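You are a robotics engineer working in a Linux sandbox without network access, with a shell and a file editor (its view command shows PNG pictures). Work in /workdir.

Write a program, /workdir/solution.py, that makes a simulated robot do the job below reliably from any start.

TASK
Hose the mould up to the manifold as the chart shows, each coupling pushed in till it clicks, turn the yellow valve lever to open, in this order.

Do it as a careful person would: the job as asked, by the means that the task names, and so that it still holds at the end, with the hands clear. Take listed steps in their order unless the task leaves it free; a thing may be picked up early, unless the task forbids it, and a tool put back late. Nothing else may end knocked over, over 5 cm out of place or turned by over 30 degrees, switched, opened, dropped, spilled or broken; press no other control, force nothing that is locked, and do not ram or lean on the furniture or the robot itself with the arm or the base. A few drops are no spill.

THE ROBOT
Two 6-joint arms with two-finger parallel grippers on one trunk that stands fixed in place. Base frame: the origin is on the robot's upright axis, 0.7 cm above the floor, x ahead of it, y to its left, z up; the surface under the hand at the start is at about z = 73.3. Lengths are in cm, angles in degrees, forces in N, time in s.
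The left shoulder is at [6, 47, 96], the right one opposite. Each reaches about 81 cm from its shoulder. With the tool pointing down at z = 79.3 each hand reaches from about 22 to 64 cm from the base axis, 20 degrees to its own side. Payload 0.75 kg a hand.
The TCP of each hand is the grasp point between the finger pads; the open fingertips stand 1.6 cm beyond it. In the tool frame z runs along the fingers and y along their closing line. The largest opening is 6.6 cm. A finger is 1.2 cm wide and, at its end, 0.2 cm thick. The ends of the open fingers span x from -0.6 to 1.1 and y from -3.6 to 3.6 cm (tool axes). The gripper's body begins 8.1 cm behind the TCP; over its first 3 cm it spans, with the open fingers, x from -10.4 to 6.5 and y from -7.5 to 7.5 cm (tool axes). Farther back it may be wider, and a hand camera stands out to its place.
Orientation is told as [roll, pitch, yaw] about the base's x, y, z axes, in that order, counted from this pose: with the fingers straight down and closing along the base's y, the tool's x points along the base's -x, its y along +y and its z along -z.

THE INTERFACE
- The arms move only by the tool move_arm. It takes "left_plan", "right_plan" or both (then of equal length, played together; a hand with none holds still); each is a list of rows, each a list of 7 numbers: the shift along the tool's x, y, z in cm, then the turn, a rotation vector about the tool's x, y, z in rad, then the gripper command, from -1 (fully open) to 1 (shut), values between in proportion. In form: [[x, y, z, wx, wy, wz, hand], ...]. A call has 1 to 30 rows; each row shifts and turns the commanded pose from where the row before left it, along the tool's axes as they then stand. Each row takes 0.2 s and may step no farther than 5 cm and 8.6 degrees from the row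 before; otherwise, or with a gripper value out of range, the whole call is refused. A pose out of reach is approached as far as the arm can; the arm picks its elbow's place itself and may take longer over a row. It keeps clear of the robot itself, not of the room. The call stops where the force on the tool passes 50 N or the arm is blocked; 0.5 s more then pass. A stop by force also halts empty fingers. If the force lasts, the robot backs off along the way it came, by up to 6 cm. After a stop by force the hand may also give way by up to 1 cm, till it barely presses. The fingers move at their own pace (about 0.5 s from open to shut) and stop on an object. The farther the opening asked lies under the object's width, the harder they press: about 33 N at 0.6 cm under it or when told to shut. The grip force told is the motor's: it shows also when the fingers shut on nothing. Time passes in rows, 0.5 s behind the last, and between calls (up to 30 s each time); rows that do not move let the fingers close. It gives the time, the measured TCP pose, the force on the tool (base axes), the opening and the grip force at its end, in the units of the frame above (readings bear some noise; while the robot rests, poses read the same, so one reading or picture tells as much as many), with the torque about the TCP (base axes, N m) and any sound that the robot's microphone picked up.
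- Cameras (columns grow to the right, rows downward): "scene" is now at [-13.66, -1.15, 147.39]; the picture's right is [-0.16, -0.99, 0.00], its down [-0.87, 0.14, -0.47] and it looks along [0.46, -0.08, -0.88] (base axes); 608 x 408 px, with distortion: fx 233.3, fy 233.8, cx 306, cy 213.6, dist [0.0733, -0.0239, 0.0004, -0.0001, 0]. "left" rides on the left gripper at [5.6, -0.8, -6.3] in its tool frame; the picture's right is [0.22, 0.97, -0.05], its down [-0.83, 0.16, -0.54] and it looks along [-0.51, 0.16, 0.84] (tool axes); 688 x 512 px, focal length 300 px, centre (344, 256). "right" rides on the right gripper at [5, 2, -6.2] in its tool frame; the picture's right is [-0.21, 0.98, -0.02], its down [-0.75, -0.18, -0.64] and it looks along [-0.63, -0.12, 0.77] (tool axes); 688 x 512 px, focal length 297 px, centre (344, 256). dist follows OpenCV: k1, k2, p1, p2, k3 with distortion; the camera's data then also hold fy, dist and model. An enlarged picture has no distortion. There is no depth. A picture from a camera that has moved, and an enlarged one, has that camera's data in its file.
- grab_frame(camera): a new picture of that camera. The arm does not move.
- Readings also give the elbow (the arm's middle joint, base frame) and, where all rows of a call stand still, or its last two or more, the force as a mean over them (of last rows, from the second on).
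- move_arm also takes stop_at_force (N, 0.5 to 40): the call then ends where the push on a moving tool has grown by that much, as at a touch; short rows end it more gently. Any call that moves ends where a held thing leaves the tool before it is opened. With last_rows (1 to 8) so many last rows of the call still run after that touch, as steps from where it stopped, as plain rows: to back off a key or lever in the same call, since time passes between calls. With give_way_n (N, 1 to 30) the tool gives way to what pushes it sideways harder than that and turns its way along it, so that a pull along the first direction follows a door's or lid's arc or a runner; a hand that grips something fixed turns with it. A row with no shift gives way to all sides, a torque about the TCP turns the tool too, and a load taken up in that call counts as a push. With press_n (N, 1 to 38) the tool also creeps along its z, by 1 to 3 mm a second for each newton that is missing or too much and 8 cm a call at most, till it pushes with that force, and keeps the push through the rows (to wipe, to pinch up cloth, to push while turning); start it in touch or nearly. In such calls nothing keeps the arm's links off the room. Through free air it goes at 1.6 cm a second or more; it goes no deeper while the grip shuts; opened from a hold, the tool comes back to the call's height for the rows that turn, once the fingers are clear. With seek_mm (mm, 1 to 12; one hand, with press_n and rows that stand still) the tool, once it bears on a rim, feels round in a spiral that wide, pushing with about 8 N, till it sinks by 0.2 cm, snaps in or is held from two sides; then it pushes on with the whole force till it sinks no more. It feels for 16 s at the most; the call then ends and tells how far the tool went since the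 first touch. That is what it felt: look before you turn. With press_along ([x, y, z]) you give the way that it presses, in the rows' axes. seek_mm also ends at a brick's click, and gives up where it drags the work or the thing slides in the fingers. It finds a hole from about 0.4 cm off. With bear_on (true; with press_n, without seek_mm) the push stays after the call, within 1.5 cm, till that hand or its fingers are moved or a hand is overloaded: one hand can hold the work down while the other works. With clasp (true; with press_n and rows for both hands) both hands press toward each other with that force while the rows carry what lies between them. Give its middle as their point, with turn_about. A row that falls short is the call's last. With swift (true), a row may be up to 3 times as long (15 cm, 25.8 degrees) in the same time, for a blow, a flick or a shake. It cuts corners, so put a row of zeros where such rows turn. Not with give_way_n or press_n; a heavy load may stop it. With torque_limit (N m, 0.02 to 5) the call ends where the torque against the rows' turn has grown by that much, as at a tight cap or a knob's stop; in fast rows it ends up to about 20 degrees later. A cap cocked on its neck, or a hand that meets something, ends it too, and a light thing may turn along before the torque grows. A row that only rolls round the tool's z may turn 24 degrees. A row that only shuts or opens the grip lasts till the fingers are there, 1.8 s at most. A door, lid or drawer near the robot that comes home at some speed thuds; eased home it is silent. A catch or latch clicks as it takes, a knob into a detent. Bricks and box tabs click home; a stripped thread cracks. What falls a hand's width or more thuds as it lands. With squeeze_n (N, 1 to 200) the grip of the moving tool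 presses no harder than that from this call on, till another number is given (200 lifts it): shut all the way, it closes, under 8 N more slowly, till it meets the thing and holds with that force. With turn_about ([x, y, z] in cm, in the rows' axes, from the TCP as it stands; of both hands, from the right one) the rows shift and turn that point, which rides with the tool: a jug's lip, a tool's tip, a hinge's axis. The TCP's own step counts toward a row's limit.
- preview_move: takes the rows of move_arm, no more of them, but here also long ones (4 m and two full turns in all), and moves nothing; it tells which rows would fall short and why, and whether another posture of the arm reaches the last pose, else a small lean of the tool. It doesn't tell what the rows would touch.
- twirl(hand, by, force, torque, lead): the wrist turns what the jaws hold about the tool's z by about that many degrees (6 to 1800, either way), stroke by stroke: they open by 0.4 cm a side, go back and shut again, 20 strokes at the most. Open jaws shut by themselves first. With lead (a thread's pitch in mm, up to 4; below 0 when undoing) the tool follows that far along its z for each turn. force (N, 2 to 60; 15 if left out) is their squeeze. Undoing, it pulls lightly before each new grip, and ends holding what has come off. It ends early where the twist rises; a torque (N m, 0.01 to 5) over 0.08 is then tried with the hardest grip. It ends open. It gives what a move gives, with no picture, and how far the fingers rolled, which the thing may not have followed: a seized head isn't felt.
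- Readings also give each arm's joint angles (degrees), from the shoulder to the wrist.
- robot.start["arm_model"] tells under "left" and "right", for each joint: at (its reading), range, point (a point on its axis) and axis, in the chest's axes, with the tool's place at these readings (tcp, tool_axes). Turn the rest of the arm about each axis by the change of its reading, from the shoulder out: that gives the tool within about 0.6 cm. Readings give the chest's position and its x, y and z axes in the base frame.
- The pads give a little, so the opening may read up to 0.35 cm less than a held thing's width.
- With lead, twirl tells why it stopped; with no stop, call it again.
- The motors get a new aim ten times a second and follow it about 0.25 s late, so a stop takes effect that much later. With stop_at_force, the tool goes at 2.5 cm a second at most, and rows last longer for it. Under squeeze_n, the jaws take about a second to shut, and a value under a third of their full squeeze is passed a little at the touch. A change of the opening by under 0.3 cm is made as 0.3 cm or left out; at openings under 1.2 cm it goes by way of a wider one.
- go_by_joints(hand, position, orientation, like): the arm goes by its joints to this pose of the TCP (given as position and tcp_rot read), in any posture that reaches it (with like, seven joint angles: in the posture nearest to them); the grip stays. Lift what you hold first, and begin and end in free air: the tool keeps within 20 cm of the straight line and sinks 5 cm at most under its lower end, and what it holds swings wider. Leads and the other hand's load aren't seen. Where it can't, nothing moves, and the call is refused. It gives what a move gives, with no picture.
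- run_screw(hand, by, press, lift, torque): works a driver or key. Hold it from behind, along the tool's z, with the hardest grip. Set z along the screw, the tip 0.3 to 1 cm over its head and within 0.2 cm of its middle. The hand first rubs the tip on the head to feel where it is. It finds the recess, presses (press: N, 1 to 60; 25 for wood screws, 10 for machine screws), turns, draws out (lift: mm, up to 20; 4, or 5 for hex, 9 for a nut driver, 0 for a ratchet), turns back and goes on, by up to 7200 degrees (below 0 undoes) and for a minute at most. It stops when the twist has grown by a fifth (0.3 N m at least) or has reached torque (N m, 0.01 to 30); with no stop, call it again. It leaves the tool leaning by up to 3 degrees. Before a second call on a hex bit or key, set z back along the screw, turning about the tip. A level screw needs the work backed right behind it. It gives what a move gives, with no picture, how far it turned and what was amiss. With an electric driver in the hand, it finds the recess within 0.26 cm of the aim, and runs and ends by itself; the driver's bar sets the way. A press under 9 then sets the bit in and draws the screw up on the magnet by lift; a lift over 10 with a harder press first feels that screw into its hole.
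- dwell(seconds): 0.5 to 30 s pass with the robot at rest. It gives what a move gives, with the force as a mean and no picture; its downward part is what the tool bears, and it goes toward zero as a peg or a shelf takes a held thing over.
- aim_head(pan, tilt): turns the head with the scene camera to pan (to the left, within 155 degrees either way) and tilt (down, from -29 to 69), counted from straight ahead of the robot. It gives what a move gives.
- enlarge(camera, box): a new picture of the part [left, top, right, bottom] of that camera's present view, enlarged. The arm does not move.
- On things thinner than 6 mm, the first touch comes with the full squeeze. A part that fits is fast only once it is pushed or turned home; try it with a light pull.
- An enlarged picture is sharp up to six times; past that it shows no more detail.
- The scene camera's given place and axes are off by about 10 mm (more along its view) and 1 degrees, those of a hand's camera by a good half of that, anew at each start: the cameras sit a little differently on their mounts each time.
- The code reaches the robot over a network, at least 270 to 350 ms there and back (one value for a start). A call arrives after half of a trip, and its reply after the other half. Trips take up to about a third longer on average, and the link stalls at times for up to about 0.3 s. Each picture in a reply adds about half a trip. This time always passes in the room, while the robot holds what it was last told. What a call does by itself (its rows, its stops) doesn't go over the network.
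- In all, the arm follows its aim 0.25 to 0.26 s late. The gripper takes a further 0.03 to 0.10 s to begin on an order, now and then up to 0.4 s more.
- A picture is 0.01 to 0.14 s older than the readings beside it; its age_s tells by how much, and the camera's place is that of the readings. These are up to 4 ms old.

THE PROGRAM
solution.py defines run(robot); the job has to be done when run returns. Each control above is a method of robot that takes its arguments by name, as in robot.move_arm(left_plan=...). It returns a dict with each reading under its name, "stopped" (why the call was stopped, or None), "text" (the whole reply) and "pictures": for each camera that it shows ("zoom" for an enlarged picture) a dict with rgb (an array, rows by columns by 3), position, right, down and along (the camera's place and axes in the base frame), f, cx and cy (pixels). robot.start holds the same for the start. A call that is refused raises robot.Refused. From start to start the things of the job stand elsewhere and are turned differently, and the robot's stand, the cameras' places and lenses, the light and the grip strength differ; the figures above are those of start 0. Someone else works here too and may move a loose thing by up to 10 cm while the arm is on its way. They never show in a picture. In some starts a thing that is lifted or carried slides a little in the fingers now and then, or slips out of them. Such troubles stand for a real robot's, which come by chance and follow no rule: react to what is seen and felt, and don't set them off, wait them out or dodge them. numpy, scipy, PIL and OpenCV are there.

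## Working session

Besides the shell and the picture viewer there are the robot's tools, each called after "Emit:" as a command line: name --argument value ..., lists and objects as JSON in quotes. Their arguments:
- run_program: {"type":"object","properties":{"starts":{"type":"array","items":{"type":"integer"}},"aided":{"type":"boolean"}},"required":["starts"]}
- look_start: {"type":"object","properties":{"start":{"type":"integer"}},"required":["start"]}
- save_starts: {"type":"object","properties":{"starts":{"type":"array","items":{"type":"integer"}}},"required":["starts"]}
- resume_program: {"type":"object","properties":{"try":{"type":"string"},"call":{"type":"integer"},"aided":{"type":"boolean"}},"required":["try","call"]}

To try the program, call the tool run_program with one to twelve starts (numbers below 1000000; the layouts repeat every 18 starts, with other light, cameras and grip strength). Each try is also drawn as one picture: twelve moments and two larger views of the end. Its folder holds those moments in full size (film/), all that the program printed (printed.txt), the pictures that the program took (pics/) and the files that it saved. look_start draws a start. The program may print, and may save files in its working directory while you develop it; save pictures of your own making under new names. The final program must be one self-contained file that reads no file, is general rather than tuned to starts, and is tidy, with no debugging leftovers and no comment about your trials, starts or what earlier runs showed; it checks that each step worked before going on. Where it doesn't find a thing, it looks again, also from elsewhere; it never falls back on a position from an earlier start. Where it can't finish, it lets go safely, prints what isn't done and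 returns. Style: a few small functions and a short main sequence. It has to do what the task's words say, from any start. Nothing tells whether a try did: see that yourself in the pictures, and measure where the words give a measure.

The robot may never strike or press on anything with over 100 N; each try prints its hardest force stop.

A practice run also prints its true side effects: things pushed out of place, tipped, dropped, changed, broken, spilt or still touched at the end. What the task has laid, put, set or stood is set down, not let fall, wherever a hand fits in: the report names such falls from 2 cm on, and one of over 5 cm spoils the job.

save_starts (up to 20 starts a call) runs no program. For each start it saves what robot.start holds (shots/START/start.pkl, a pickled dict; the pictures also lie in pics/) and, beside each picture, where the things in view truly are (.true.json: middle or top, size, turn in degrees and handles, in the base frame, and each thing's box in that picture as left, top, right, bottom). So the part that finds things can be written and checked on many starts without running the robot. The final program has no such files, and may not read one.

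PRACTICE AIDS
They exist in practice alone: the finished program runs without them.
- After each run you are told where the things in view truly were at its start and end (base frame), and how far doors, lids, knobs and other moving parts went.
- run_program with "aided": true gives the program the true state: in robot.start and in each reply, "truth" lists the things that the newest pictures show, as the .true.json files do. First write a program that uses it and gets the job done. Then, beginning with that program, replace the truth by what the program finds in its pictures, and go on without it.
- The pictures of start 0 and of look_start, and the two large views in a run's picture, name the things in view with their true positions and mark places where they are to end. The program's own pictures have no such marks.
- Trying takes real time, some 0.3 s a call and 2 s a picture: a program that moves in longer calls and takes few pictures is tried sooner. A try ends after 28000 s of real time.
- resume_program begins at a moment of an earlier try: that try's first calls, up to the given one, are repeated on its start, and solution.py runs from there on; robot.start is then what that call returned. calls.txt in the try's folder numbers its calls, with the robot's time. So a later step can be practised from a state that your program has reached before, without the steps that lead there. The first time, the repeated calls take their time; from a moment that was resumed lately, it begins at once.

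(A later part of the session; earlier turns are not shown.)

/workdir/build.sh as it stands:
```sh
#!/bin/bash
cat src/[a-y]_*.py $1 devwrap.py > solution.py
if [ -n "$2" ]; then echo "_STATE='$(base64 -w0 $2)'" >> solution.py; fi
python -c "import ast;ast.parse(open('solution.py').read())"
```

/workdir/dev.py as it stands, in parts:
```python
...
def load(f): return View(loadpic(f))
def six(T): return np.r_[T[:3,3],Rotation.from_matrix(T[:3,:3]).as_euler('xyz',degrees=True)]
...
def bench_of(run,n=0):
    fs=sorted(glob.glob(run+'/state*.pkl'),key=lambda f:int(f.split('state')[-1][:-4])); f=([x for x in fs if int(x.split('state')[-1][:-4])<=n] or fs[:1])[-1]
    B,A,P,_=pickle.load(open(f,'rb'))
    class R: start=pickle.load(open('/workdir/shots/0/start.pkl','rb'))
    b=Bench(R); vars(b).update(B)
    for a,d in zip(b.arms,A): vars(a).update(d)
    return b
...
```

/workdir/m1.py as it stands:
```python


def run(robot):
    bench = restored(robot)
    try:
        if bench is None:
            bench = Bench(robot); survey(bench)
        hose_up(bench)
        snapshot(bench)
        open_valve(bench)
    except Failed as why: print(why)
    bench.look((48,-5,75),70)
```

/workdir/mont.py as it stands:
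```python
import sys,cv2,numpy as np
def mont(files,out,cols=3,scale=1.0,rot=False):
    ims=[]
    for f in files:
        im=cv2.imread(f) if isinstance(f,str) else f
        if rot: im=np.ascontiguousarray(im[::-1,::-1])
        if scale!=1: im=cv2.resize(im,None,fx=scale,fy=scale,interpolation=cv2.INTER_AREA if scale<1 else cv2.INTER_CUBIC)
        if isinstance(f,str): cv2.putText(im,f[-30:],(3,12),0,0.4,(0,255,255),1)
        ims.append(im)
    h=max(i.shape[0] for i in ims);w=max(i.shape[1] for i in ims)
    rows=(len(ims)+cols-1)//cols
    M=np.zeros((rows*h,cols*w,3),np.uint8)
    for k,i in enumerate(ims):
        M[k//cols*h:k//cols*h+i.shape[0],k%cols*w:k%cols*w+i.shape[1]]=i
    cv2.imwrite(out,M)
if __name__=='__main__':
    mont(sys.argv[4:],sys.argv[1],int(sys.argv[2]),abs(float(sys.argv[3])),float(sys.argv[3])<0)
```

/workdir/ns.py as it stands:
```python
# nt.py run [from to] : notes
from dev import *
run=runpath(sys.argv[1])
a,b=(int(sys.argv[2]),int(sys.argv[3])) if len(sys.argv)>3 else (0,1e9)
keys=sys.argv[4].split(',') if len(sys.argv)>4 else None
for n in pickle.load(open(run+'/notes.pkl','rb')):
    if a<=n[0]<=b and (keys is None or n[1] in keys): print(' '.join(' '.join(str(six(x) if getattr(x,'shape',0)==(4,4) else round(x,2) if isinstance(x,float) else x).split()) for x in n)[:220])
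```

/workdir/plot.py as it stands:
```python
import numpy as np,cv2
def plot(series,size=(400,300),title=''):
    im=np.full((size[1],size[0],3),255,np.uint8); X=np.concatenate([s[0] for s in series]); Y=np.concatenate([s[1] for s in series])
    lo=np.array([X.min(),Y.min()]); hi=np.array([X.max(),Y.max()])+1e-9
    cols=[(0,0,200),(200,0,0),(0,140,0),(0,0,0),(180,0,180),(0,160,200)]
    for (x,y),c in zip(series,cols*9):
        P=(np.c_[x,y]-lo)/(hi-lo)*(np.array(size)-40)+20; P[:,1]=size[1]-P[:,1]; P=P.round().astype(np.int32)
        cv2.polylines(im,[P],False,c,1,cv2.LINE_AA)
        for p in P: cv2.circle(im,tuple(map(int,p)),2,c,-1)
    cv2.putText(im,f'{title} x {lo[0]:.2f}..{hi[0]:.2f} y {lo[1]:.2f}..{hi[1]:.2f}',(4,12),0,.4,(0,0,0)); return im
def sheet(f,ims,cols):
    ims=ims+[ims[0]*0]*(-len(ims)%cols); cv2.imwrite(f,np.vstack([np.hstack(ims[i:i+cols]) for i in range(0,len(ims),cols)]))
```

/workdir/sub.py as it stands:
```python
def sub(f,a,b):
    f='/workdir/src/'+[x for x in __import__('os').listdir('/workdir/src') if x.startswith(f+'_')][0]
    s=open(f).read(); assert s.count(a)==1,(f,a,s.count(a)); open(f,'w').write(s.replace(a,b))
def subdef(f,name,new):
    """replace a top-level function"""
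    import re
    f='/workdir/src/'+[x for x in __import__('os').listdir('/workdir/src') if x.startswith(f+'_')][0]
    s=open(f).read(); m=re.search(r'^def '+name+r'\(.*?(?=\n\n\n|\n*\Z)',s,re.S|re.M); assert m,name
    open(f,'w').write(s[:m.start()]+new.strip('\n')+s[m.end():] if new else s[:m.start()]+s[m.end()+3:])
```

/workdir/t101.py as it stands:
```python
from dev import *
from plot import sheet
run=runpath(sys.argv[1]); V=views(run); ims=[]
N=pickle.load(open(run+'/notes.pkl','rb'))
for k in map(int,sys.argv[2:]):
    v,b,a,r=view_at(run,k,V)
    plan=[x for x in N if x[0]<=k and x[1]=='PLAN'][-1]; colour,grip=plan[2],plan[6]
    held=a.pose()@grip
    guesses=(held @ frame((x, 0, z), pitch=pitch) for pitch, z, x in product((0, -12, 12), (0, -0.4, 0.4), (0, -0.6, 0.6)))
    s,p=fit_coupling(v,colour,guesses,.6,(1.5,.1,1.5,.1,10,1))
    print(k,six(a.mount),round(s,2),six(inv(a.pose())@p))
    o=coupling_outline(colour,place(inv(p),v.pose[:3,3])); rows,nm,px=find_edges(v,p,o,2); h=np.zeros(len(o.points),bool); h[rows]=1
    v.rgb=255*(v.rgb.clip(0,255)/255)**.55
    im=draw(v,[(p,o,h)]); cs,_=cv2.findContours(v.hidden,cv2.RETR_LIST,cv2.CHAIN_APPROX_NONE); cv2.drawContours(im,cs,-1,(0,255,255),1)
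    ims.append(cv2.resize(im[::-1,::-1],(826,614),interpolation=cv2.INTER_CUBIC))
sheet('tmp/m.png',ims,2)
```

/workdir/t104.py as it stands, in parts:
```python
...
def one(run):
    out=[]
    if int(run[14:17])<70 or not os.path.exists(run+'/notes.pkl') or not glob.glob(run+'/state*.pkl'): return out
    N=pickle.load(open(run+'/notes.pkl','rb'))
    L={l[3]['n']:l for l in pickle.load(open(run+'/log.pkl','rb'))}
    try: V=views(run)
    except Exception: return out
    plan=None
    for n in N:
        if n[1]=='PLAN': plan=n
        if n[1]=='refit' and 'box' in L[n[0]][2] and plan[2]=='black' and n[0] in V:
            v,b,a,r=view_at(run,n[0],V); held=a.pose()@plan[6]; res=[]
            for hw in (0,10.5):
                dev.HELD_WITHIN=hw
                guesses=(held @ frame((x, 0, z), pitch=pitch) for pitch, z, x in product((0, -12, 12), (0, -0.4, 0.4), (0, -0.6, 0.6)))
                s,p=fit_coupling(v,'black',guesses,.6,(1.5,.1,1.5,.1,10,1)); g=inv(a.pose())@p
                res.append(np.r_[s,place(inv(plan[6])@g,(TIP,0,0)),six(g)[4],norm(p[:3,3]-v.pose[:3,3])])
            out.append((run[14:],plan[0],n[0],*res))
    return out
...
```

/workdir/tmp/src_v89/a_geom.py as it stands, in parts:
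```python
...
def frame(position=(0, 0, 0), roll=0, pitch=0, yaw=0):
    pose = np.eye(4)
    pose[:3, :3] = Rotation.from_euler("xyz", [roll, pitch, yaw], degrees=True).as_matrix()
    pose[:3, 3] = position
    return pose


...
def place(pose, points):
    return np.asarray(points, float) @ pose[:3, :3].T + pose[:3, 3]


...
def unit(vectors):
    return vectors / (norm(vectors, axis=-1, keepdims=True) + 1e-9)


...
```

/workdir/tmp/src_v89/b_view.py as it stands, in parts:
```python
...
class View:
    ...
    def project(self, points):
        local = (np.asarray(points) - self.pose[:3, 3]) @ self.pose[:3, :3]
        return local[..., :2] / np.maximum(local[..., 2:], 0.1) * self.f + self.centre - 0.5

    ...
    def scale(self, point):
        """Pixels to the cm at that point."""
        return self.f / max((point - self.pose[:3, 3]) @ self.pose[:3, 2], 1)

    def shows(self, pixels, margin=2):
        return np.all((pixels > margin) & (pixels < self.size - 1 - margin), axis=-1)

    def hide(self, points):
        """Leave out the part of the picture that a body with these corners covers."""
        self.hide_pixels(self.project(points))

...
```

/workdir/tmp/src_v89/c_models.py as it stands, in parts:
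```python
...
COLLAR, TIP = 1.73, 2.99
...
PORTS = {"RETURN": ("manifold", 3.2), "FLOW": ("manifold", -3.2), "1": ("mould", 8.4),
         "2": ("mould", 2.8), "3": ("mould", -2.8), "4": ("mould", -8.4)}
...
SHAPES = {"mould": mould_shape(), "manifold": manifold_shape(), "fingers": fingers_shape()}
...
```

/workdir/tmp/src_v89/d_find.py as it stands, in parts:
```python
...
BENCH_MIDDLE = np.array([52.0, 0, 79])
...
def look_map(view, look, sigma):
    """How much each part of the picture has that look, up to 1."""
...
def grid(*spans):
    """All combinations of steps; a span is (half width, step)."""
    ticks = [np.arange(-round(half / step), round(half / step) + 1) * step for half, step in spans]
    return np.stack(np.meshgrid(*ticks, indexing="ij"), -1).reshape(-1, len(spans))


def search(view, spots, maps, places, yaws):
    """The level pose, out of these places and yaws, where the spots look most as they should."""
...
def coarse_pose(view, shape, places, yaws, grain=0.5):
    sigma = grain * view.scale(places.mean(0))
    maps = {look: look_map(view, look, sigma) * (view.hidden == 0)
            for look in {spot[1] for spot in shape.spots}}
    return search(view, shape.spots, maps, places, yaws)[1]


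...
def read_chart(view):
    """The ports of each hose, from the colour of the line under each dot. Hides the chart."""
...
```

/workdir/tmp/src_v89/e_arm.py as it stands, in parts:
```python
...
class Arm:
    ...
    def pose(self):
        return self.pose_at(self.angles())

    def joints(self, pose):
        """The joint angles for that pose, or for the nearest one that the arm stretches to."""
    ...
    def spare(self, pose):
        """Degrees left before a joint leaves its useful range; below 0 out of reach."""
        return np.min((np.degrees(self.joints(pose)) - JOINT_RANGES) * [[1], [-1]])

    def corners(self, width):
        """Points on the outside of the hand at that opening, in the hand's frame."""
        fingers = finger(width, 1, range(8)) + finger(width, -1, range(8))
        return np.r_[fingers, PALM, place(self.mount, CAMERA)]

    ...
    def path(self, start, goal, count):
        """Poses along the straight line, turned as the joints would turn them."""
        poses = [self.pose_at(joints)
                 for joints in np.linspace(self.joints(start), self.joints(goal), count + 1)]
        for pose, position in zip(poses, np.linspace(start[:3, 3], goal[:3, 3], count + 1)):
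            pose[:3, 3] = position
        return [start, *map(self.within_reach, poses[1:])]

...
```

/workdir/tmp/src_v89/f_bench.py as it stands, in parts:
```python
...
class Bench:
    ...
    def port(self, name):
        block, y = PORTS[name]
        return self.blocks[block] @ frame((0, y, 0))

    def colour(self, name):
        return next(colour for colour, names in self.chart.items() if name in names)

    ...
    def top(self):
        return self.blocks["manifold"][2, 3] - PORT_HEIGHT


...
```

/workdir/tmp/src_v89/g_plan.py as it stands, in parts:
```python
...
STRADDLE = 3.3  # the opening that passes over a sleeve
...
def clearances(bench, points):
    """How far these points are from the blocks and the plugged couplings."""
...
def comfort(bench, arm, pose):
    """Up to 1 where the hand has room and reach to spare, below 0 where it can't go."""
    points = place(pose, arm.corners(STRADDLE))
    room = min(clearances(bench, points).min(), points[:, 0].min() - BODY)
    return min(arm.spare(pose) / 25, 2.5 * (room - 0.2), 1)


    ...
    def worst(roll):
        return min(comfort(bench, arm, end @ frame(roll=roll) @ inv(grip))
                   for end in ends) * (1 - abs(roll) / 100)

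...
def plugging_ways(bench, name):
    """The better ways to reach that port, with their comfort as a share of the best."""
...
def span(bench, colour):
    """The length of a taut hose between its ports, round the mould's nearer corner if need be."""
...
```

```bash
cd /workdir && rm -f tmp/m.png; python t101.py 101.660 82 85 108 145 168 231; cat > t106.py <<'EOF'
import dev
from dev import *
from multiprocessing import Pool
spots=SHAPES['mould'].spots
def group(s): return 0 if s[0][2]>5 else 1 if s[0][2]>2 else 2
def one(run):
    try:
        F=[f for f in sorted(glob.glob(run+'/pics/0[0-2]*_zoom.png'))]
        v=load(F[0])
        if read_chart(v) is None: return None
    except Exception: return None
    places = BENCH_MIDDLE + grid((28, 0.7), (45, 0.7), (0, 1))
    g=coarse_pose(v,SHAPES['manifold'],places,range(-30,31,5),grain=.6); v.hide(place(g,[s[0] for s in SHAPES['manifold'].spots]))
    sigma=.6*v.scale(places.mean(0)); maps={l:look_map(v,l,sigma)*(v.hidden==0) for l in('light','ring')}
    yaws=np.arange(-115,116,5); S=np.zeros((len(yaws),len(places),4),np.float32)
    for i,yaw in enumerate(yaws):
        t=frame(yaw=yaw)
        for s in spots:
            px=np.rint(v.project(places+place(t,s[0]))).astype(int); sh=v.shows(px,0); S[i,sh,group(s)]+=s[2]*maps[s[1]][px[sh,1],px[sh,0]]
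        S[i,:,3]=unit(places-v.pose[:3,3])@t[:3,0]
    tot=np.maximum(S[...,:3].sum(-1),S[...,:3]@[2,1,1]); k=np.argsort(-tot.ravel())[:6000]; i,j=np.unravel_index(k,tot.shape)
    return run[14:],np.c_[places[j,:2],yaws[i],S[i,j]]
if __name__=='__main__':
    runs={r.split('start')[1].split('_')[0]:r for r in sorted(glob.glob('/workdir/runs/*')) if int(r[14:17])>=45 and len(glob.glob(r+'/pics/00[1-9]_scene.png'))+len(glob.glob(r+'/pics/01?_scene.png'))}
    R=[r for r in Pool(2).map(one,list(runs.values()),1) if r]; pickle.dump(R,open('tmp/t106.pkl','wb')); print(len(runs),len(R))
EOF
OMP_NUM_THREADS=1 timeout 570 python t106.py
```

```text
82 [ -3.98   2.35   5.53 141.6    1.03  80.25] 0.49 [-0.6  -0.03 -0.74 -0.09 12.86 -0.37]
85 [ -3.98   2.35   5.53 141.6    1.03  80.25] 0.4 [-0.6  -0.03 -0.75 -0.08 12.89 -0.31]
108 [ -3.98   2.35   5.53 141.6    1.03  80.25] 0.45 [-0.42 -0.03 -0.68 -0.16 15.69 -0.6 ]
145 [ -3.98   2.35   5.53 141.6    1.03  80.25] 0.44 [-0.52 -0.02 -0.56 -0.18 15.25 -0.68]
168 [ -3.98   2.35   5.53 141.6    1.03  80.25] 0.42 [-0.59 -0.02 -0.67  0.16 21.82  0.43]
231 [ -3.98   2.35   5.53 141.6    1.03  80.25] 0.42 [-0.58 -0.05 -0.8   0.28 16.32  1.  ]
297 296
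```

```bash
cd /workdir && cat > t107.py <<'EOF'
import pickle,numpy as np,collections,re
np.set_printoptions(precision=1,suppress=True,linewidth=200)
R=pickle.load(open('tmp/t106.pkl','rb')); G=collections.defaultdict(list)
for n,a in R: G[int(re.search(r'start(\d+)',n)[1])%18].append((n,a))
for L in sorted(G):
    t=np.median([a[np.argmax(a[:,3:6]@[2,1,1]),:3] for n,a in G[L]],0); out=[]
    for w in (1,1.5,2,3):
        m=[]
        for n,a in G[L]:
            s=a[:,3:6]@[w,1,1]; ok=(np.linalg.norm(a[:,:2]-t[:2],axis=1)<7)&(abs(a[:,2]-t[2])<11)
            b=a[ok][s[ok].argmax()]; near=(np.linalg.norm(a[:,:2]-b[:2],axis=1)<2)&(abs(a[:,2]-b[2])<11)
            m.append(s[ok].max()-s[~near].max())
        out.append(np.percentile(m,[0,50]))
    print(L,len(G[L]),t,*out)
EOF
python t107.py
```

```text
0 19 [ 55.5 -18.2  25. ] [1.8 2.7] [1.7 2.8] [1.7 2.8] [1.7 2.7]
1 17 [ 52.  -14.7   0. ] [0.7 2. ] [0.7 2. ] [0.7 1.9] [0.6 1.9]
2 15 [ 52.  -24.5 -10. ] [1.6 2.6] [1.7 2.7] [1.3 2.7] [0.5 2.7]
3 21 [ 49.2 -11.2  10. ] [1.5 2.8] [1.3 2.8] [1.1 2.8] [0.8 2.9]
4 19 [ 50.6 -24.5  15. ] [0.6 2.4] [1.8 2.7] [2.  2.7] [1.7 2.7]
5 16 [ 56.5 -15.4  35. ] [1.7 2.9] [1.7 2.9] [1.8 2.9] [1.8 2.9]
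6 9 [ 61.1 -18.2  75. ] [0.1 1. ] [1.1 1.4] [1.1 1.4] [1.1 1.5]
7 18 [ 59.7 -25.5  35. ] [0.3 1.4] [0.7 1.8] [0.7 1.9] [0.8 1.9]
8 10 [ 56.2  -6.7 -55. ] [1.  1.7] [1.  1.8] [1.  1.8] [0.9 1.8]
9 13 [ 59.  -25.2  10. ] [0.4 2.9] [1.7 3.6] [2.2 3.6] [2.2 3.5]
10 9 [ 58.3 -23.1  50. ] [0.1 1.2] [0.7 1.1] [0.7 1.1] [0.8 1.1]
11 9 [ 54.1 -19.6  45. ] [0.6 1.2] [0.8 1.1] [0.8 1.1] [0.7 1.3]
12 25 [ 51.3 -21.  -25. ] [2. 3.] [2. 3.] [2. 3.] [2.  2.9]
13 23 [ 45.7 -27.3  25. ] [0.5 1.4] [0.7 1.5] [0.8 1.5] [0.8 1.4]
14 21 [ 47.8 -16.1 -15. ] [1.4 2.3] [1.3 2.2] [1.4 2.1] [1.3 2.2]
15 8 [ 55.1 -16.1  57.5] [-0.3  1.1] [0.4 1.3] [0.3 1.3] [0.3 1.3]
16 22 [ 52.  -18.9 -15. ] [1.5 2.7] [1.5 2.7] [1.5 2.7] [1.6 2.7]
17 22 [ 56.2  -9.8 -30. ] [2.6 3.1] [2.7 3.2] [2.7 3.2] [2.7 3.2]
```

```bash
cd /workdir && cat > tmp/ed.py <<'EOF'
from sub import sub
sub('c','"light", -0.5)], []','"light", -0.9)], []')
sub('c','((1.9, 0.4), (4.2, -0.4))','((1.9, 0.7), (4.2, -0.7))')
EOF
PYTHONPATH=. python tmp/ed.py; cat > t108.py <<'EOF'
from dev import *
import re,collections
D=collections.defaultdict(list)
for run in sorted(glob.glob('/workdir/runs/*')):
    L=int(re.search(r'start(\d+)',run)[1])%18
    if not os.path.exists(run+'/notes.pkl') or not glob.glob(run+'/state*.pkl'): continue
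    try: b=bench_of(run); s=span(b,'red')
    except Exception as e: continue
    N=pickle.load(open(run+'/notes.pkl','rb'))
    D[L].append(round(float(s),1))
    if L in (6,10,11,15):
        P=[n[0] for n in N if n[1]=='PLAN' and n[2]=='red' and n[3]!='RETURN']
        print(L,run[14:],round(s,1),b.chart['red'],P)
for L in sorted(D): print(L,np.percentile(D[L],[0,50,100]))
EOF
python t108.py; ls *.md notes* 2>/dev/null
```

```text
Traceback (most recent call last):
  File "/workdir/t108.py", line 9, in <module>
    N=pickle.load(open(run+'/notes.pkl','rb'))
EOFError: Ran out of input
```

```bash
cd /workdir && sed -i "s/try: b=bench_of(run); s=span(b,'red')/try: b=bench_of(run); s=span(b,'red'); pickle.load(open(run+'\/notes.pkl','rb'))/" t108.py && python t108.py
```

```text
11 016_start11 44.9 ['RETURN', '4'] []
6 016_start6 48.3 ['RETURN', '4'] [229, 248, 252, 256]
10 034_start10 44.2 ['RETURN', '4'] [284, 297]
11 034_start11 44.9 ['RETURN', '4'] [275, 288, 316, 344, 357]
6 051_start42 48.4 ['RETURN', '4'] []
11 051_start47 44.9 ['RETURN', '4'] []
15 051_start51 47.9 ['RETURN', '4'] []
11 074_start137 44.8 ['RETURN', '4'] []
15 074_start141 48.0 ['RETURN', '4'] []
6 076_start132 48.3 ['RETURN', '4'] []
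10 076_start136 44.1 ['RETURN', '4'] []
15 076_start141 48.0 ['RETURN', '4'] []
0 [39.5 39.6 39.6]
1 [35.2 35.3 35.3]
2 [34.9 35.  35.1]
3 [37.9 38.  38. ]
4 [37.5 37.5 37.6]
5 [38.2 38.2 38.2]
6 [48.3 48.3 48.4]
7 [39.7 39.8 39.9]
8 [22.7 22.7 22.7]
9 [37.4 37.5 37.6]
10 [44.1  44.15 44.2 ]
11 [44.8 44.9 44.9]
12 [32.5 32.5 32.6]
13 [39.7 39.8 40. ]
14 [32.7 32.8 32.9]
15 [47.9 48.  48. ]
16 [30.9 31.2 31.2]
17 [26.9 26.9 26.9]
```

```bash
cd /workdir && python ns.py 34.10 284 340 | cut -c1-170 | grep -v -E " (pick|refit|hose|in|block|SNAP|down|ends)" | head -30; echo; python ns.py 34.11 288 345 | cut -c1-170 | grep -v -E " (pick|refit|hose|in|block|SNAP|down|ends)" | head -40; ls -d runs/*start10 runs/*start11 runs/*start28 runs/*start29 2>/dev/null
```

```text
284 PLAN red 4 right -1.0 [-0.4 0. -0.85 0. 16. 0. ] (np.True_, np.True_, np.True_, np.float64(20.340886951142068))
284 SHIFT red TUG left [-0.4 0. -0.85 0. 22. 0. ] [ 50.18 -18.97 74.86 0.09 3.23 -8.73] [ 33.24 -0.97 74.99 0. 0. -92.99] [ 33.24 9.03 74.99 0. 0. -92.99]
288 opening 0.55
293 home left [ 27.22 51.89 107.69 -0.3 0.5 -0.6 ] None
297 PLAN red 4 right 0.58 [-0.4 0. -0.85 0. 16. 0. ] (False, np.False_, np.False_, np.float64(33.66368144001354))
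306 opening 1.65
306 route [41.17 -8.31 88.79] [ 63.72 -22.95 88.79] [ 62.26 -31.59 88.79] 40.25
309 sight [-0.3 0.02 -0.67 -0.63 42.33 -1.09] [ 59.88 -22.07 79.79 -0.14 0.22 50.56] 51
311 run -1 [ -0.22 3.29 -0.84 -14.11 0.38 1.19] [-31.6, -2.4, 17.0]
312 sight [-0.33 0.08 -0.62 -0.59 43.24 -0.87] [ 60. -21.97 79.79 0.17 0.04 50.58] 76
314 run -0.6 [ 0.42 2.65 -0.96 -16.71 0.41 2.58] [-42.1, -0.3, 18.4]
315 sight [ 0.59 -0.03 -1.38 0.14 41.97 0.2 ] [ 59.98 -21.98 79.76 0.21 -0.05 50.76] 52
317 route [ 61.09 -28.03 88.79] [ 60.27 -21.22 88.79] [41.45 -8.41 88.79] 32.46
321 laid [ 0.1 -0.24 0.54 -0.5 0. 0.24] [-1.2, -1.7, 4.6]
324 home right [ 42.4 -20.66 93.35 -7.8 -3. 2.4 ] stopped (right hand): the force on the tool passed its limit at 68 N (the readings are from after the stop); the command
324 FAILED the right arm was stopped
326 LOST 2
326 LOST 3
332 STOP [None, 'row 7 (row 7: joint 2 at its end (1 is at the shoulder); short by 2.7 cm and 1.0 degrees)']
334 home right [ 27.14 -51.98 107.75 0.2 0.9 0.2 ] None
337 home left [ 27.22 51.88 107.7 -0.2 0.7 0.1 ] None
340 home right [ 27.23 -51.96 107.68 0.2 0.7 0.1 ] None

288 PLAN red 4 right 0.95 [-0.4 0. -0.85 0. 16. 0. ] (False, np.False_, np.False_, np.float64(31.719013851527507))
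297 opening 1.66
297 route [39.67 -3.76 87.9 ] [ 56.19 -16.25 87.9 ] [ 54.71 -28.73 87.9 ] 31.18
300 sight [ 0.11 -0.08 -1.36 -0.22 22.2 -0.53] [ 53.72 -19.09 78.84 0.17 0.2 42.83] 43
302 run -1 [-0.18 3.75 -0.34 2.34 0.51 0.38] [-17.9, 3.8, 7.3]
303 sight [ 0.07 -0.07 -1.29 -0.1 23.66 -0.26] [ 53.74 -19.11 78.84 0.25 0.15 42.82] 39
305 route [ 52.66 -25.48 87.9 ] [ 55.22 -23.77 87.9 ] [39.77 -4.05 87.9 ] 41.25
309 laid [ 0.38 -0.69 0.49 -0.87 -0.41 0.1 ] [-7.6, -13.3, 7.6]
312 home right [ 27.28 -52.06 107.78 0. 0.3 -0.1 ] None
312 FAILED the right arm was stopped
316 PLAN red 4 right 0.94 [-0.4 0. -0.85 0. 16. 0. ] (False, np.False_, np.False_, np.float64(30.604870482384985))
325 opening 1.66
325 route [39.71 -5. 87.9 ] [ 56.24 -16.91 87.9 ] [ 54.77 -28.81 87.9 ] 31.18
328 sight [-0.34 -0.03 -0.91 -0.42 4.06 -2.41] [ 53.73 -19.1 78.83 0.21 0.17 42.8 ] 44
330 run -1 [-0.8 3.71 -0.56 2.05 1.67 0.79] [-28.8, -3.9, 10.9]
331 sight [-0.23 -0.08 -1.05 -0.07 7.05 -0.69] [ 53.75 -19.07 78.86 0.2 0.23 42.89] 26
334 route [ 53.17 -25.27 87.9 ] [ 55.61 -21.18 87.9 ] [40.05 -5.09 87.9 ] 36.0
337 laid [ 0.26 -0.29 1.04 -0.41 -0.5 -0.24] [-8.7, -12.2, 10.5]
340 home right [ 27.21 -52.05 107.8 -0.1 0.3 0. ] None
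340 FAILED the right arm was stopped
344 PLAN red 4 right -1.0 [-0.4 0. -0.85 0. 4. 0. ] (np.True_, np.True_, np.True_, np.float64(27.007275023468868))
344 SHIFT red TUG right [-0.4 0. -0.85 0. 28. 0. ] [46. -7.36 73.43 0.07 4.69 97.75] [ 41.92 -11.79 74.1 0. 0. 15.54] [36.92 -3.13 74.1 0. 0. 15.54]
runs/016_start11
runs/017_start11
runs/018_start11
runs/020_start11
runs/022_start11
runs/023_start11
runs/024_start11
runs/025_start11
runs/026_start11
runs/027_start11
runs/033_start11
runs/034_start10
runs/034_start11
runs/035_start11
runs/036_start11
runs/037_start11
runs/038_start11
runs/039_start11
```

```bash
cd /workdir && cat > t109.py <<'EOF'
from dev import *
import re
run=[r for r in sorted(glob.glob('/workdir/runs/*')) if int(re.search(r'start(\d+)',r)[1])%18==8 and glob.glob(r+'/state*.pkl')][-1]
b=bench_of(run); b.plugged=set(); print(run,{k:six(v) for k,v in b.blocks.items()},b.chart); print(six(b.port('1')))
for a in b.arms:
    print(a.side,a.shoulder,a.links,six(a.mount)); R=[]
    for flip,tilt,roll in product((0,180),range(-80,81,5),range(-90,91,5)):
        g=frame((-.4,0,-.85))@frame(yaw=flip)@frame(pitch=tilt); sp=[];cl=[]
        for d in (-1.4,TIP-COLLAR):
            p=b.port('1')@frame((d-TIP,0,0),roll)@inv(g); pts=place(p,a.corners(2.6))
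            sp.append(a.spare(p)); cl.append(min(clearances(b,pts).min(),pts[:,2].min()-b.top()))
        w=norm(p[:3,3]+a.links[2]*p[:3,2]-a.shoulder)
        R.append((flip,tilt,roll,min(sp),min(cl),w,*np.degrees(a.joints(p))))
    R=np.array(R)
    for flip in (0,180):
        Q=R[(R[:,0]==flip)&(R[:,4]>.2)]; print(Q[np.argsort(Q[:,5])[:4]].round(1))
        Q=Q[Q[:,3]>0]; print(len(Q)); print(Q[np.argsort(-np.minimum(Q[:,3]/25,Q[:,4]))[:8]].round(1))
EOF
python t109.py
```

```text
/workdir/runs/051_start44 {'manifold': array([49.17, 11.45, 79.11,  0.  ,  0.  ,  6.41]), 'mould': array([ 54.86,  -6.84,  79.15,   0.  ,   0.  , -54.55])} {'blue': ['FLOW', '1'], 'black': ['2', '3'], 'red': ['RETURN', '4']}
[ 61.7   -1.97  79.15   0.     0.   -54.55]
left [ 6.01 47.01 95.99] [30.59 30.   19.98] [ -4.61  -1.06   6.09 147.23   0.13 100.07]
[[  0.   25.   35.   -4.2   0.3  62.3 -49.   82.7  17.   36.1  53.9  -1.3]
 [  0.   25.   30.   -3.4   0.2  62.5 -47.7  81.9  17.   29.6  53.9   1.7]
 [  0.   25.   15.   -1.7   0.2  63.2 -43.6  80.2  17.   10.5  55.6  10.5]
 [  0.   25.   10.   -1.3   0.4  63.5 -42.1  79.8  17.    4.3  56.6  13.1]]
0
[]
[[180.   30.   55.   -9.4   0.4  60.1 -52.3  87.9  17.   63.4  50.4 165.8]
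 [180.   30.   60.  -10.6   0.5  60.2 -53.1  89.1  17.   69.8  51.8 163.1]
 [180.   30.   65.  -11.9   0.6  60.4 -53.8  90.4  17.   75.8  53.4 160.6]
 [180.   30.   70.  -13.3   0.6  60.7 -54.4  91.8  17.   81.7  55.2 158.5]]
0
[]
right [  6.01 -46.99  95.99] [30.59 30.   19.97] [ -4.86   1.37   6.75 140.93   5.81  77.65]
[[  0.   15.   55.    3.2   0.6  56.3  46.9  73.8  43.5 -68.7  26.1 163.7]
 [  0.   20.   55.    0.4   0.9  57.1  48.5  76.2  39.2 -68.5  33.  163.5]
 [  0.   15.   50.    2.    0.6  57.2  46.7  74.8  38.4 -52.6  30.  146.4]
 [  0.   25.   60.   -7.4   0.2  57.4  50.3  78.7  37.6 -79.1  38.3 175.4]]
3
[[  0.   15.   55.    3.2   0.6  56.3  46.9  73.8  43.5 -68.7  26.1 163.7]
 [  0.   15.   50.    2.    0.6  57.2  46.7  74.8  38.4 -52.6  30.  146.4]
 [  0.   20.   55.    0.4   0.9  57.1  48.5  76.2  39.2 -68.5  33.  163.5]]
[[ 180.    15.    55.     2.1    0.5   56.6   47.6   74.8   41.7  -67.4   27.   -17.4]
 [ 180.    20.    55.    -1.1    0.6   57.5   49.2   77.5   36.8  -67.1   34.   -17.8]
 [ 180.    15.    50.     0.7    0.7   57.5   47.4   75.9   36.5  -51.9   31.1  -34.1]
 [ 180.    30.    70.   -55.9    0.6   58.3   52.6   84.9   31.8   88.5  -45.9 -169.6]]
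2
[[180.   15.   55.    2.1   0.5  56.6  47.6  74.8  41.7 -67.4  27.  -17.4]
 [180.   15.   50.    0.7   0.7  57.5  47.4  75.9  36.5 -51.9  31.1 -34.1]]
```

View /workdir/runs/099_start656/film.png

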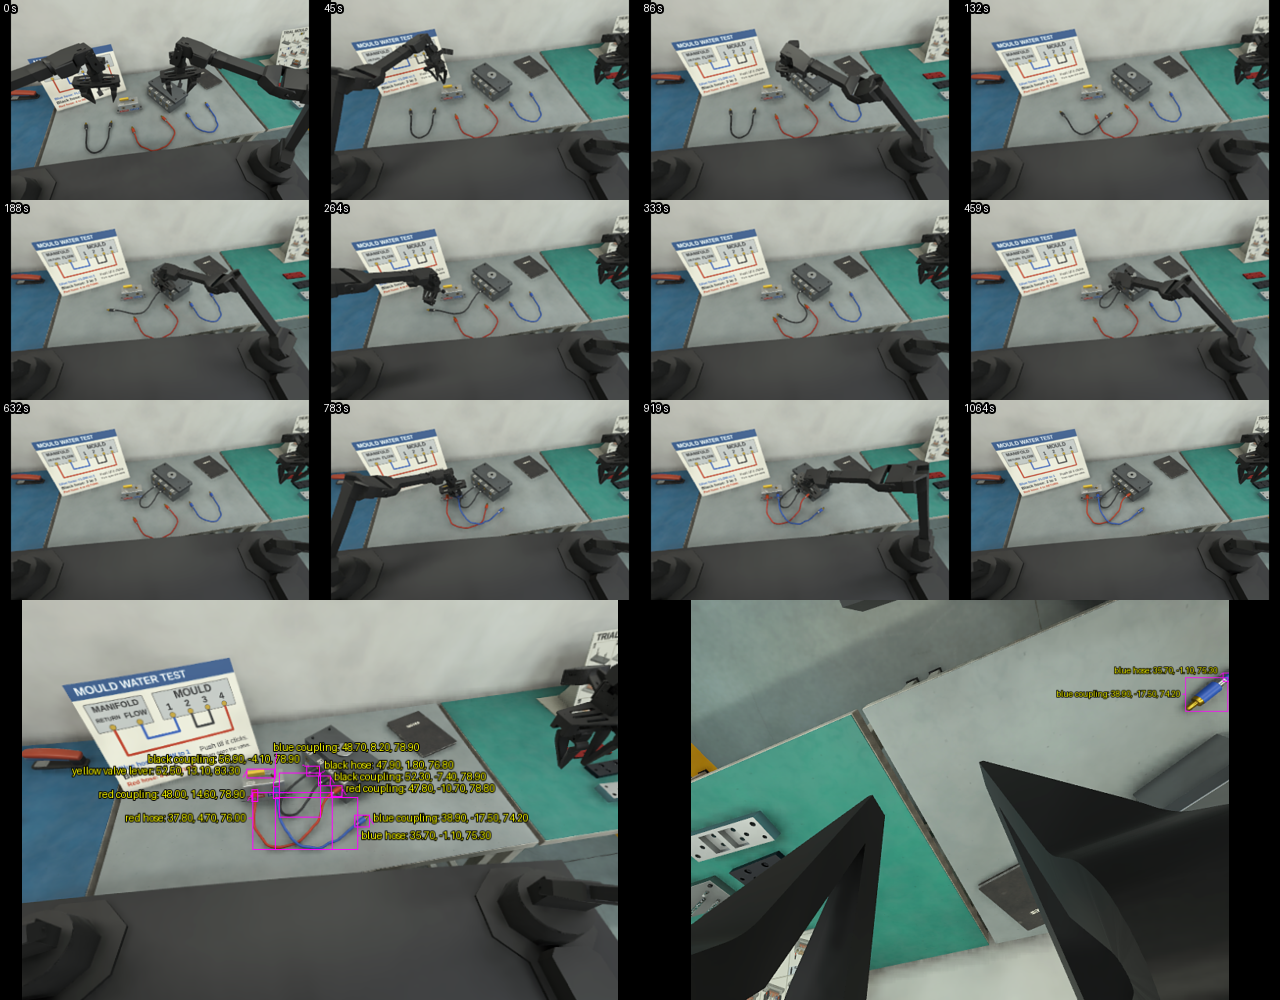

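```bash
cd /workdir && cat runs/099_start656/printed.txt runs/098_start638/printed.txt; cat > t110.py <<'EOF'
from dev import *
run='/workdir/runs/051_start44'
b=bench_of(run); b.plugged=set(); a=b.arms[1]
print(pickle.load(open('shots/0/start.pkl','rb'))['arm_model']['right']['range'])
for name in '1','2':
  for tilt in (4,10,13,16,22):
    for roll in ((36,42,48,51,54,60) if name=='1' else (12,18,24,30,36,42)):
        g=frame((-.4,0,-.85),pitch=tilt); o=[]
        for d in (-3,-1.4,TIP-COLLAR):
            p=b.port(name)@frame((d-TIP,0,0),roll)@inv(g); pts=place(p,a.corners(STRADDLE)); c=clearances(b,pts)
            o+=[np.degrees(a.joints(p))[1:].round().astype(int)]
        if name=='1' or tilt in(4,10): print(name,tilt,roll,*o,np.round([c[:64].min(),c[64:76].min(),c[76:80].min()],1))
EOF
python t110.py
```

```text
Port 1: no hand can get at it.
Port 3: the coupling did not click in port 3.
Port 2: the coupling did not click in port 2.
Port 2: the coupling did not click in port 2.
Port 2: the coupling did not click in port 2.
Port 2: the coupling did not click in port 2.
Port 4: the coupling did not click in port 4.
Port 4: the coupling did not click in port 4.
Port 4: the coupling did not click in port 4.
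Port 4: the coupling did not click in port 4.
Stopped: the valve has to stay shut while a port is empty. Not done: port 1, the valve.
Port 1: no hand can get at it.
Port 3: the coupling did not click in port 3.
Port 2: the coupling did not click in port 2.
Port 2: the coupling did not click in port 2.
Port 2: the coupling did not click in port 2.
Port 2: the coupling did not click in port 2.
Port 2: the coupling did not click in port 2.
Port 2: the coupling did not click in port 2.
Port 4: the coupling did not click in port 4.
Stopped: the valve has to stay shut while a port is empty. Not done: port 1, the valve.
[[-175.0, 175.0], [-104.0, 70.0], [0.0, 0.0], [2.0, 178.0], [-175.0, 175.0], [-105.0, 126.0], [-175.0, 175.0]]
1 4 36 [ 82  17 -14  47 109] [ 82  17 -13  47 107] [ 80  20 -11  45 104] [0.  0.9 2.8]
1 4 42 [ 77  29 -20  35 115] [ 76  31 -19  34 113] [ 75  33 -17  31 110] [0.  0.  1.9]
1 4 48 [ 74  38 -32  24 127] [ 73  40 -31  23 125] [ 72  42 -28  21 121] [0. 0. 1.]
1 4 51 [ 73  42 -41  20 137] [ 72  43 -40  18 135] [ 71  45 -38  16 131] [0.  0.  0.5]
1 4 54 [ 73  45 -55  17 151] [ 72  46 -55  15 150] [ 71  48 -54  12 148] [0. 0. 0.]
1 4 60 [ 72  49  87 -14   9] [ 72  51  83 -13  12] [ 71  53  75 -11  19] [0. 0. 0.]
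1 10 36 [ 82  17 -23  50 116] [ 82  17 -22  50 114] [ 82  17 -20  49 111] [0.1 1.1 3.3]
1 10 42 [ 80  24 -29  41 123] [ 78  27 -29  39 122] [ 77  30 -28  36 120] [0.  0.1 2.4]
1 10 48 [ 76  34 -42  31 137] [ 75  36 -42  29 136] [ 74  39 -41  26 134] [0.  0.1 1.4]
1 10 51 [ 75  38 -50  27 146] [ 74  40 -50  25 146] [ 73  43 -51  23 145] [0.  0.1 0.8]
1 10 54 [ 74  41 -60  24 157] [ 73  43 -61  23 157] [ 72  46 -63  20 157] [0.  0.1 0.3]
1 10 60 [  74   46  -85   22 -178] [  73   48  -88   21 -176] [ 72  50  87 -19   8] [0.  0.1 0. ]
1 13 36 [ 82  17 -27  52 119] [ 82  17 -26  51 118] [ 82  17 -25  50 115] [0.5 1.3 3.5]
1 13 42 [ 82  20 -32  45 126] [ 80  23 -33  42 125] [ 78  28 -32  39 124] [0.3 0.6 2.6]
1 13 48 [ 78  32 -45  35 140] [ 76  34 -45  33 139] [ 75  37 -45  30 138] [0.3 0.6 1.5]
1 13 51 [ 76  36 -52  31 148] [ 75  38 -53  29 148] [ 74  41 -54  26 148] [0.3 0.6 1. ]
1 13 54 [ 76  39 -61  29 158] [ 75  41 -63  27 159] [ 73  44 -65  24 159] [0.3 0.6 0.4]
1 13 60 [ 75  44 -82  26 180] [  74   46  -85   25 -178] [  73   49  -89   22 -175] [0.3 0.6 0. ]
1 16 36 [ 82  17 -31  54 122] [ 82  17 -30  53 121] [ 82  17 -29  52 118] [0.8 1.6 3.8]
1 16 42 [ 83  17 -36  48 128] [ 82  19 -36  46 127] [ 80  25 -36  43 127] [0.7 1.1 2.8]
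1 16 48 [ 79  28 -47  39 141] [ 78  31 -47  37 142] [ 76  35 -48  34 141] [0.7 1.1 1.8]
1 16 51 [ 78  33 -54  35 149] [ 77  35 -55  33 150] [ 75  39 -56  30 150] [0.7 1.1 1.4]
1 16 54 [ 77  36 -62  33 158] [ 76  39 -63  31 159] [ 74  42 -65  28 160] [0.7 1.1 0.9]
1 16 60 [ 76  41 -80  30 177] [ 75  43 -82  29 179] [  74   46  -86   26 -178] [0.7 1.1 0. ]
1 22 36 [ 83  17 -37  58 128] [ 83  17 -37  57 127] [ 83  17 -36  55 124] [1.1 2.4 4.4]
1 22 42 [ 84  17 -43  53 134] [ 84  17 -42  52 133] [ 84  17 -41  50 130] [1.1 2.1 3.6]
1 22 48 [ 85  18 -49  48 142] [ 82  23 -50  45 143] [ 80  28 -52  42 144] [1.1 2.1 2.8]
1 22 51 [ 83  24 -55  44 149] [ 81  28 -57  42 151] [ 78  33 -59  39 152] [1.1 2.1 2.2]
1 22 54 [ 81  28 -62  42 157] [ 80  32 -63  40 159] [ 78  36 -66  36 160] [1.1 2.1 1.6]
1 22 60 [ 80  34 -76  39 173] [ 79  37 -78  37 175] [ 77  41 -81  34 178] [1.1 2.1 0.3]
2 4 12 [ 78  17  -6  74 102] [ 78  17  -6  73 101] [78 17 -6 73 98] [0.4 3.3 5.5]
2 4 18 [ 79  17  -8  67 103] [ 79  17  -7  67 102] [79 17 -7 67 99] [0.2 2.6 5. ]
2 4 24 [ 73  30 -10  55 106] [ 72  32 -10  54 105] [ 71  34  -9  52 102] [0.1 2.1 4.4]
2 4 30 [ 68  41 -15  42 111] [ 67  43 -14  41 109] [ 66  45 -12  40 106] [0.  2.  3.6]
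2 4 36 [ 65  50 -21  32 118] [ 64  52 -20  31 116] [ 64  53 -18  29 112] [0.  0.9 2.8]
2 4 42 [ 63  57 -34  22 131] [ 63  58 -32  21 129] [ 62  60 -29  19 124] [0.  0.  1.9]
2 10 12 [ 79  17 -13  75 106] [ 79  17 -13  75 104] [ 79  17 -12  74 102] [0.7 4.1 6.1]
2 10 18 [ 79  17 -15  69 108] [ 79  17 -14  69 106] [ 79  17 -14  68 104] [0.6 3.5 5.5]
2 10 24 [ 76  25 -18  59 112] [ 74  28 -17  57 111] [ 72  32 -17  55 108] [0.5 3.  4.9]
2 10 30 [ 70  38 -23  47 119] [ 69  40 -23  45 117] [ 68  43 -22  43 115] [0.3 2.3 4.2]
2 10 36 [ 67  47 -31  37 128] [ 66  49 -31  35 126] [ 65  51 -30  33 124] [0.1 1.1 3.3]
2 10 42 [ 65  54 -44  29 141] [ 64  56 -44  27 140] [ 63  58 -43  25 138] [0.  0.1 2.4]
```

```bash
cd /workdir && cp -r src tmp/src_v90 && cat > tmp/ed.py <<'EOF'
from sub import sub,subdef
sub('g','''STRADDLE = 3.3''','''# How far it may lean sideways, and how welcome that is; the far leans are a last resort.
ROLLS = {roll: 1 - abs(roll) / 100 if abs(roll) < 40 else 0.01
         for roll in (-56, -52, *range(-48, 49, 6), 52, 56)}
STRADDLE = 3.3''')
sub('g','''        return min(comfort(bench, arm, end @ frame(roll=roll) @ inv(grip))
                   for end in ends) * (1 - abs(roll) / 100)
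''','''        return min(comfort(bench, arm, end @ frame(roll=roll) @ inv(grip)) for end in ends)
''')
sub('g','''    return max((worst(roll), roll) for roll in range(-36, 37, 6))''','''    return max((worst(roll) * welcome, roll) for roll, welcome in ROLLS.items())''')
subdef('g','plugging_order','''
def plugging_order(bench):
    """Ports that others would bar, the mould's own loop from the right, the rest from the left."""
    def turn(name):
        filled = copy(bench)
        filled.plugged = set(PORTS) - {name}
        try:
            plugging_ways(filled, name)
        except Failed:
            return -len(PORTS)
        across = any(PORTS[port][0] == "manifold" for port in bench.chart[bench.colour(name)])
        return list(PORTS).index(name) * (1 if across else -1)

    return sorted(PORTS, key=turn)
''')
sub('g','order, room = plugging_order(bench), np.inf','order, room = bench.order, np.inf')
sub('h','''    past = {name: [] for name in plugging_order(bench) if''','''    bench.order = plugging_order(bench)
    past = {name: [] for name in bench.order if''')
sub('f','''        self.clicks = {}''','''        self.order = list(PORTS)
        self.clicks = {}''')
sub('a','''from functools''','''from copy import copy
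from functools''')
EOF
PYTHONPATH=. python tmp/ed.py; cat > t111.py <<'EOF'
from dev import *
import re,time
D={}
for r in sorted(glob.glob('/workdir/runs/*')):
    if glob.glob(r+'/state*.pkl') and int(r[14:17])>45: D[int(re.search(r'start(\d+)',r)[1])%18]=r
for L in sorted(D):
    b=bench_of(D[L]); b.plugged=set(); t=time.time(); print(L,plugging_order(b),round(time.time()-t,1))
EOF
python t111.py; ./build.sh m1.py
```

```text
0 ['3', '2', 'RETURN', 'FLOW', '1', '4'] 1.3
1 ['3', '2', 'RETURN', 'FLOW', '1', '4'] 1.3
2 ['3', '2', 'RETURN', 'FLOW', '1', '4'] 1.3
3 ['3', '2', 'RETURN', 'FLOW', '1', '4'] 1.3
4 ['3', '2', 'RETURN', 'FLOW', '1', '4'] 1.3
5 ['3', '2', 'RETURN', 'FLOW', '1', '4'] 1.3
6 ['3', '2', 'RETURN', 'FLOW', '1', '4'] 1.3
7 ['3', '2', 'RETURN', 'FLOW', '1', '4'] 1.3
8 ['1', '3', '2', 'RETURN', 'FLOW', '4'] 1.3
9 ['3', '2', 'RETURN', 'FLOW', '1', '4'] 1.3
10 ['3', '2', 'RETURN', 'FLOW', '1', '4'] 1.3
11 ['3', '2', 'RETURN', 'FLOW', '1', '4'] 1.3
12 ['3', '2', 'RETURN', 'FLOW', '1', '4'] 1.3
13 ['3', '2', 'RETURN', 'FLOW', '1', '4'] 1.3
14 ['3', '2', 'RETURN', 'FLOW', '1', '4'] 1.3
15 ['3', '2', 'RETURN', 'FLOW', '1', '4'] 1.3
16 ['3', '2', 'RETURN', 'FLOW', '1', '4'] 1.3
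17 ['3', '2', 'RETURN', 'FLOW', '1', '4'] 1.3
```

Emit:
run_program --starts '[656]' --aided true

```text
start 656: the program ran to its end; ended at 1466 s after 792 calls; force stops 0; side effects: none; picture: runs/102_start656/film.png
truly, at the start (base frame, cm): black hose middle [31.4, 29.0, 73.9]; black coupling middle [41.9, 36.4, 74.2], turned -75.0 degrees; black coupling middle [41.4, 22.6, 74.2], turned -96.0 degrees; red hose middle [28.6, -4.4, 73.8]; red coupling middle [35.8, 9.4, 74.2], turned -73.0 degrees; red coupling middle [42.1, -9.2, 74.2], turned -57.0 degrees; blue hose middle [36.1, -35.1, 73.8]; blue coupling middle [42.6, -24.6, 74.2], turned -73.0 degrees; blue coupling middle [49.8, -39.4, 74.2], turned -80.0 degrees; yellow valve lever middle [52.5, 13.1, 83.3], turned to 0.0 degrees (shut 0.0, open 90.0); steel mould middle [59.8, -13.0, 78.6], turned -145.0 degrees
truly, at the end (base frame, cm): black hose middle [47.7, 2.0, 77.7]; black coupling middle [56.9, -4.1, 78.9], turned -145.0 degrees; black coupling middle [52.3, -7.4, 78.9], turned -143.0 degrees; red hose middle [37.7, 4.6, 76.0]; red coupling middle [48.0, 14.6, 78.9], turned -84.0 degrees; red coupling middle [47.7, -10.6, 78.8], turned -142.0 degrees; blue hose middle [47.4, 7.2, 76.8]; blue coupling middle [61.4, -0.9, 78.9], turned -142.0 degrees; blue coupling middle [48.8, 8.2, 78.9], turned -83.0 degrees; yellow valve lever middle [57.5, 9.2, 83.3], turned to 90.0 degrees (shut 0.0, open 90.0)
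truly, parts that move: yellow valve lever turns from 0 (shut) to 90 (open) degrees: 0 at the start, 0 to 90 on the way, 90 at the end
Port 1: the coupling did not click in port 1.
Port 1: the coupling did not click in port 1.
Port 1: the coupling did not click in port 1.
Port 1: the coupling did not click in port 1.
Port 1: the coupling did not click in port 1.
Port 1: the blue coupling was not gripped.
Port 3: the coupling did not click in port 3.
Port 3: the coupling did not click in port 3.
Port 2: the coupling did not click in port 2.
Port 2: the coupling did not click in port 2.
Port 2: the coupling did not click in port 2.
Port 4: the coupling did not click in port 4.
```

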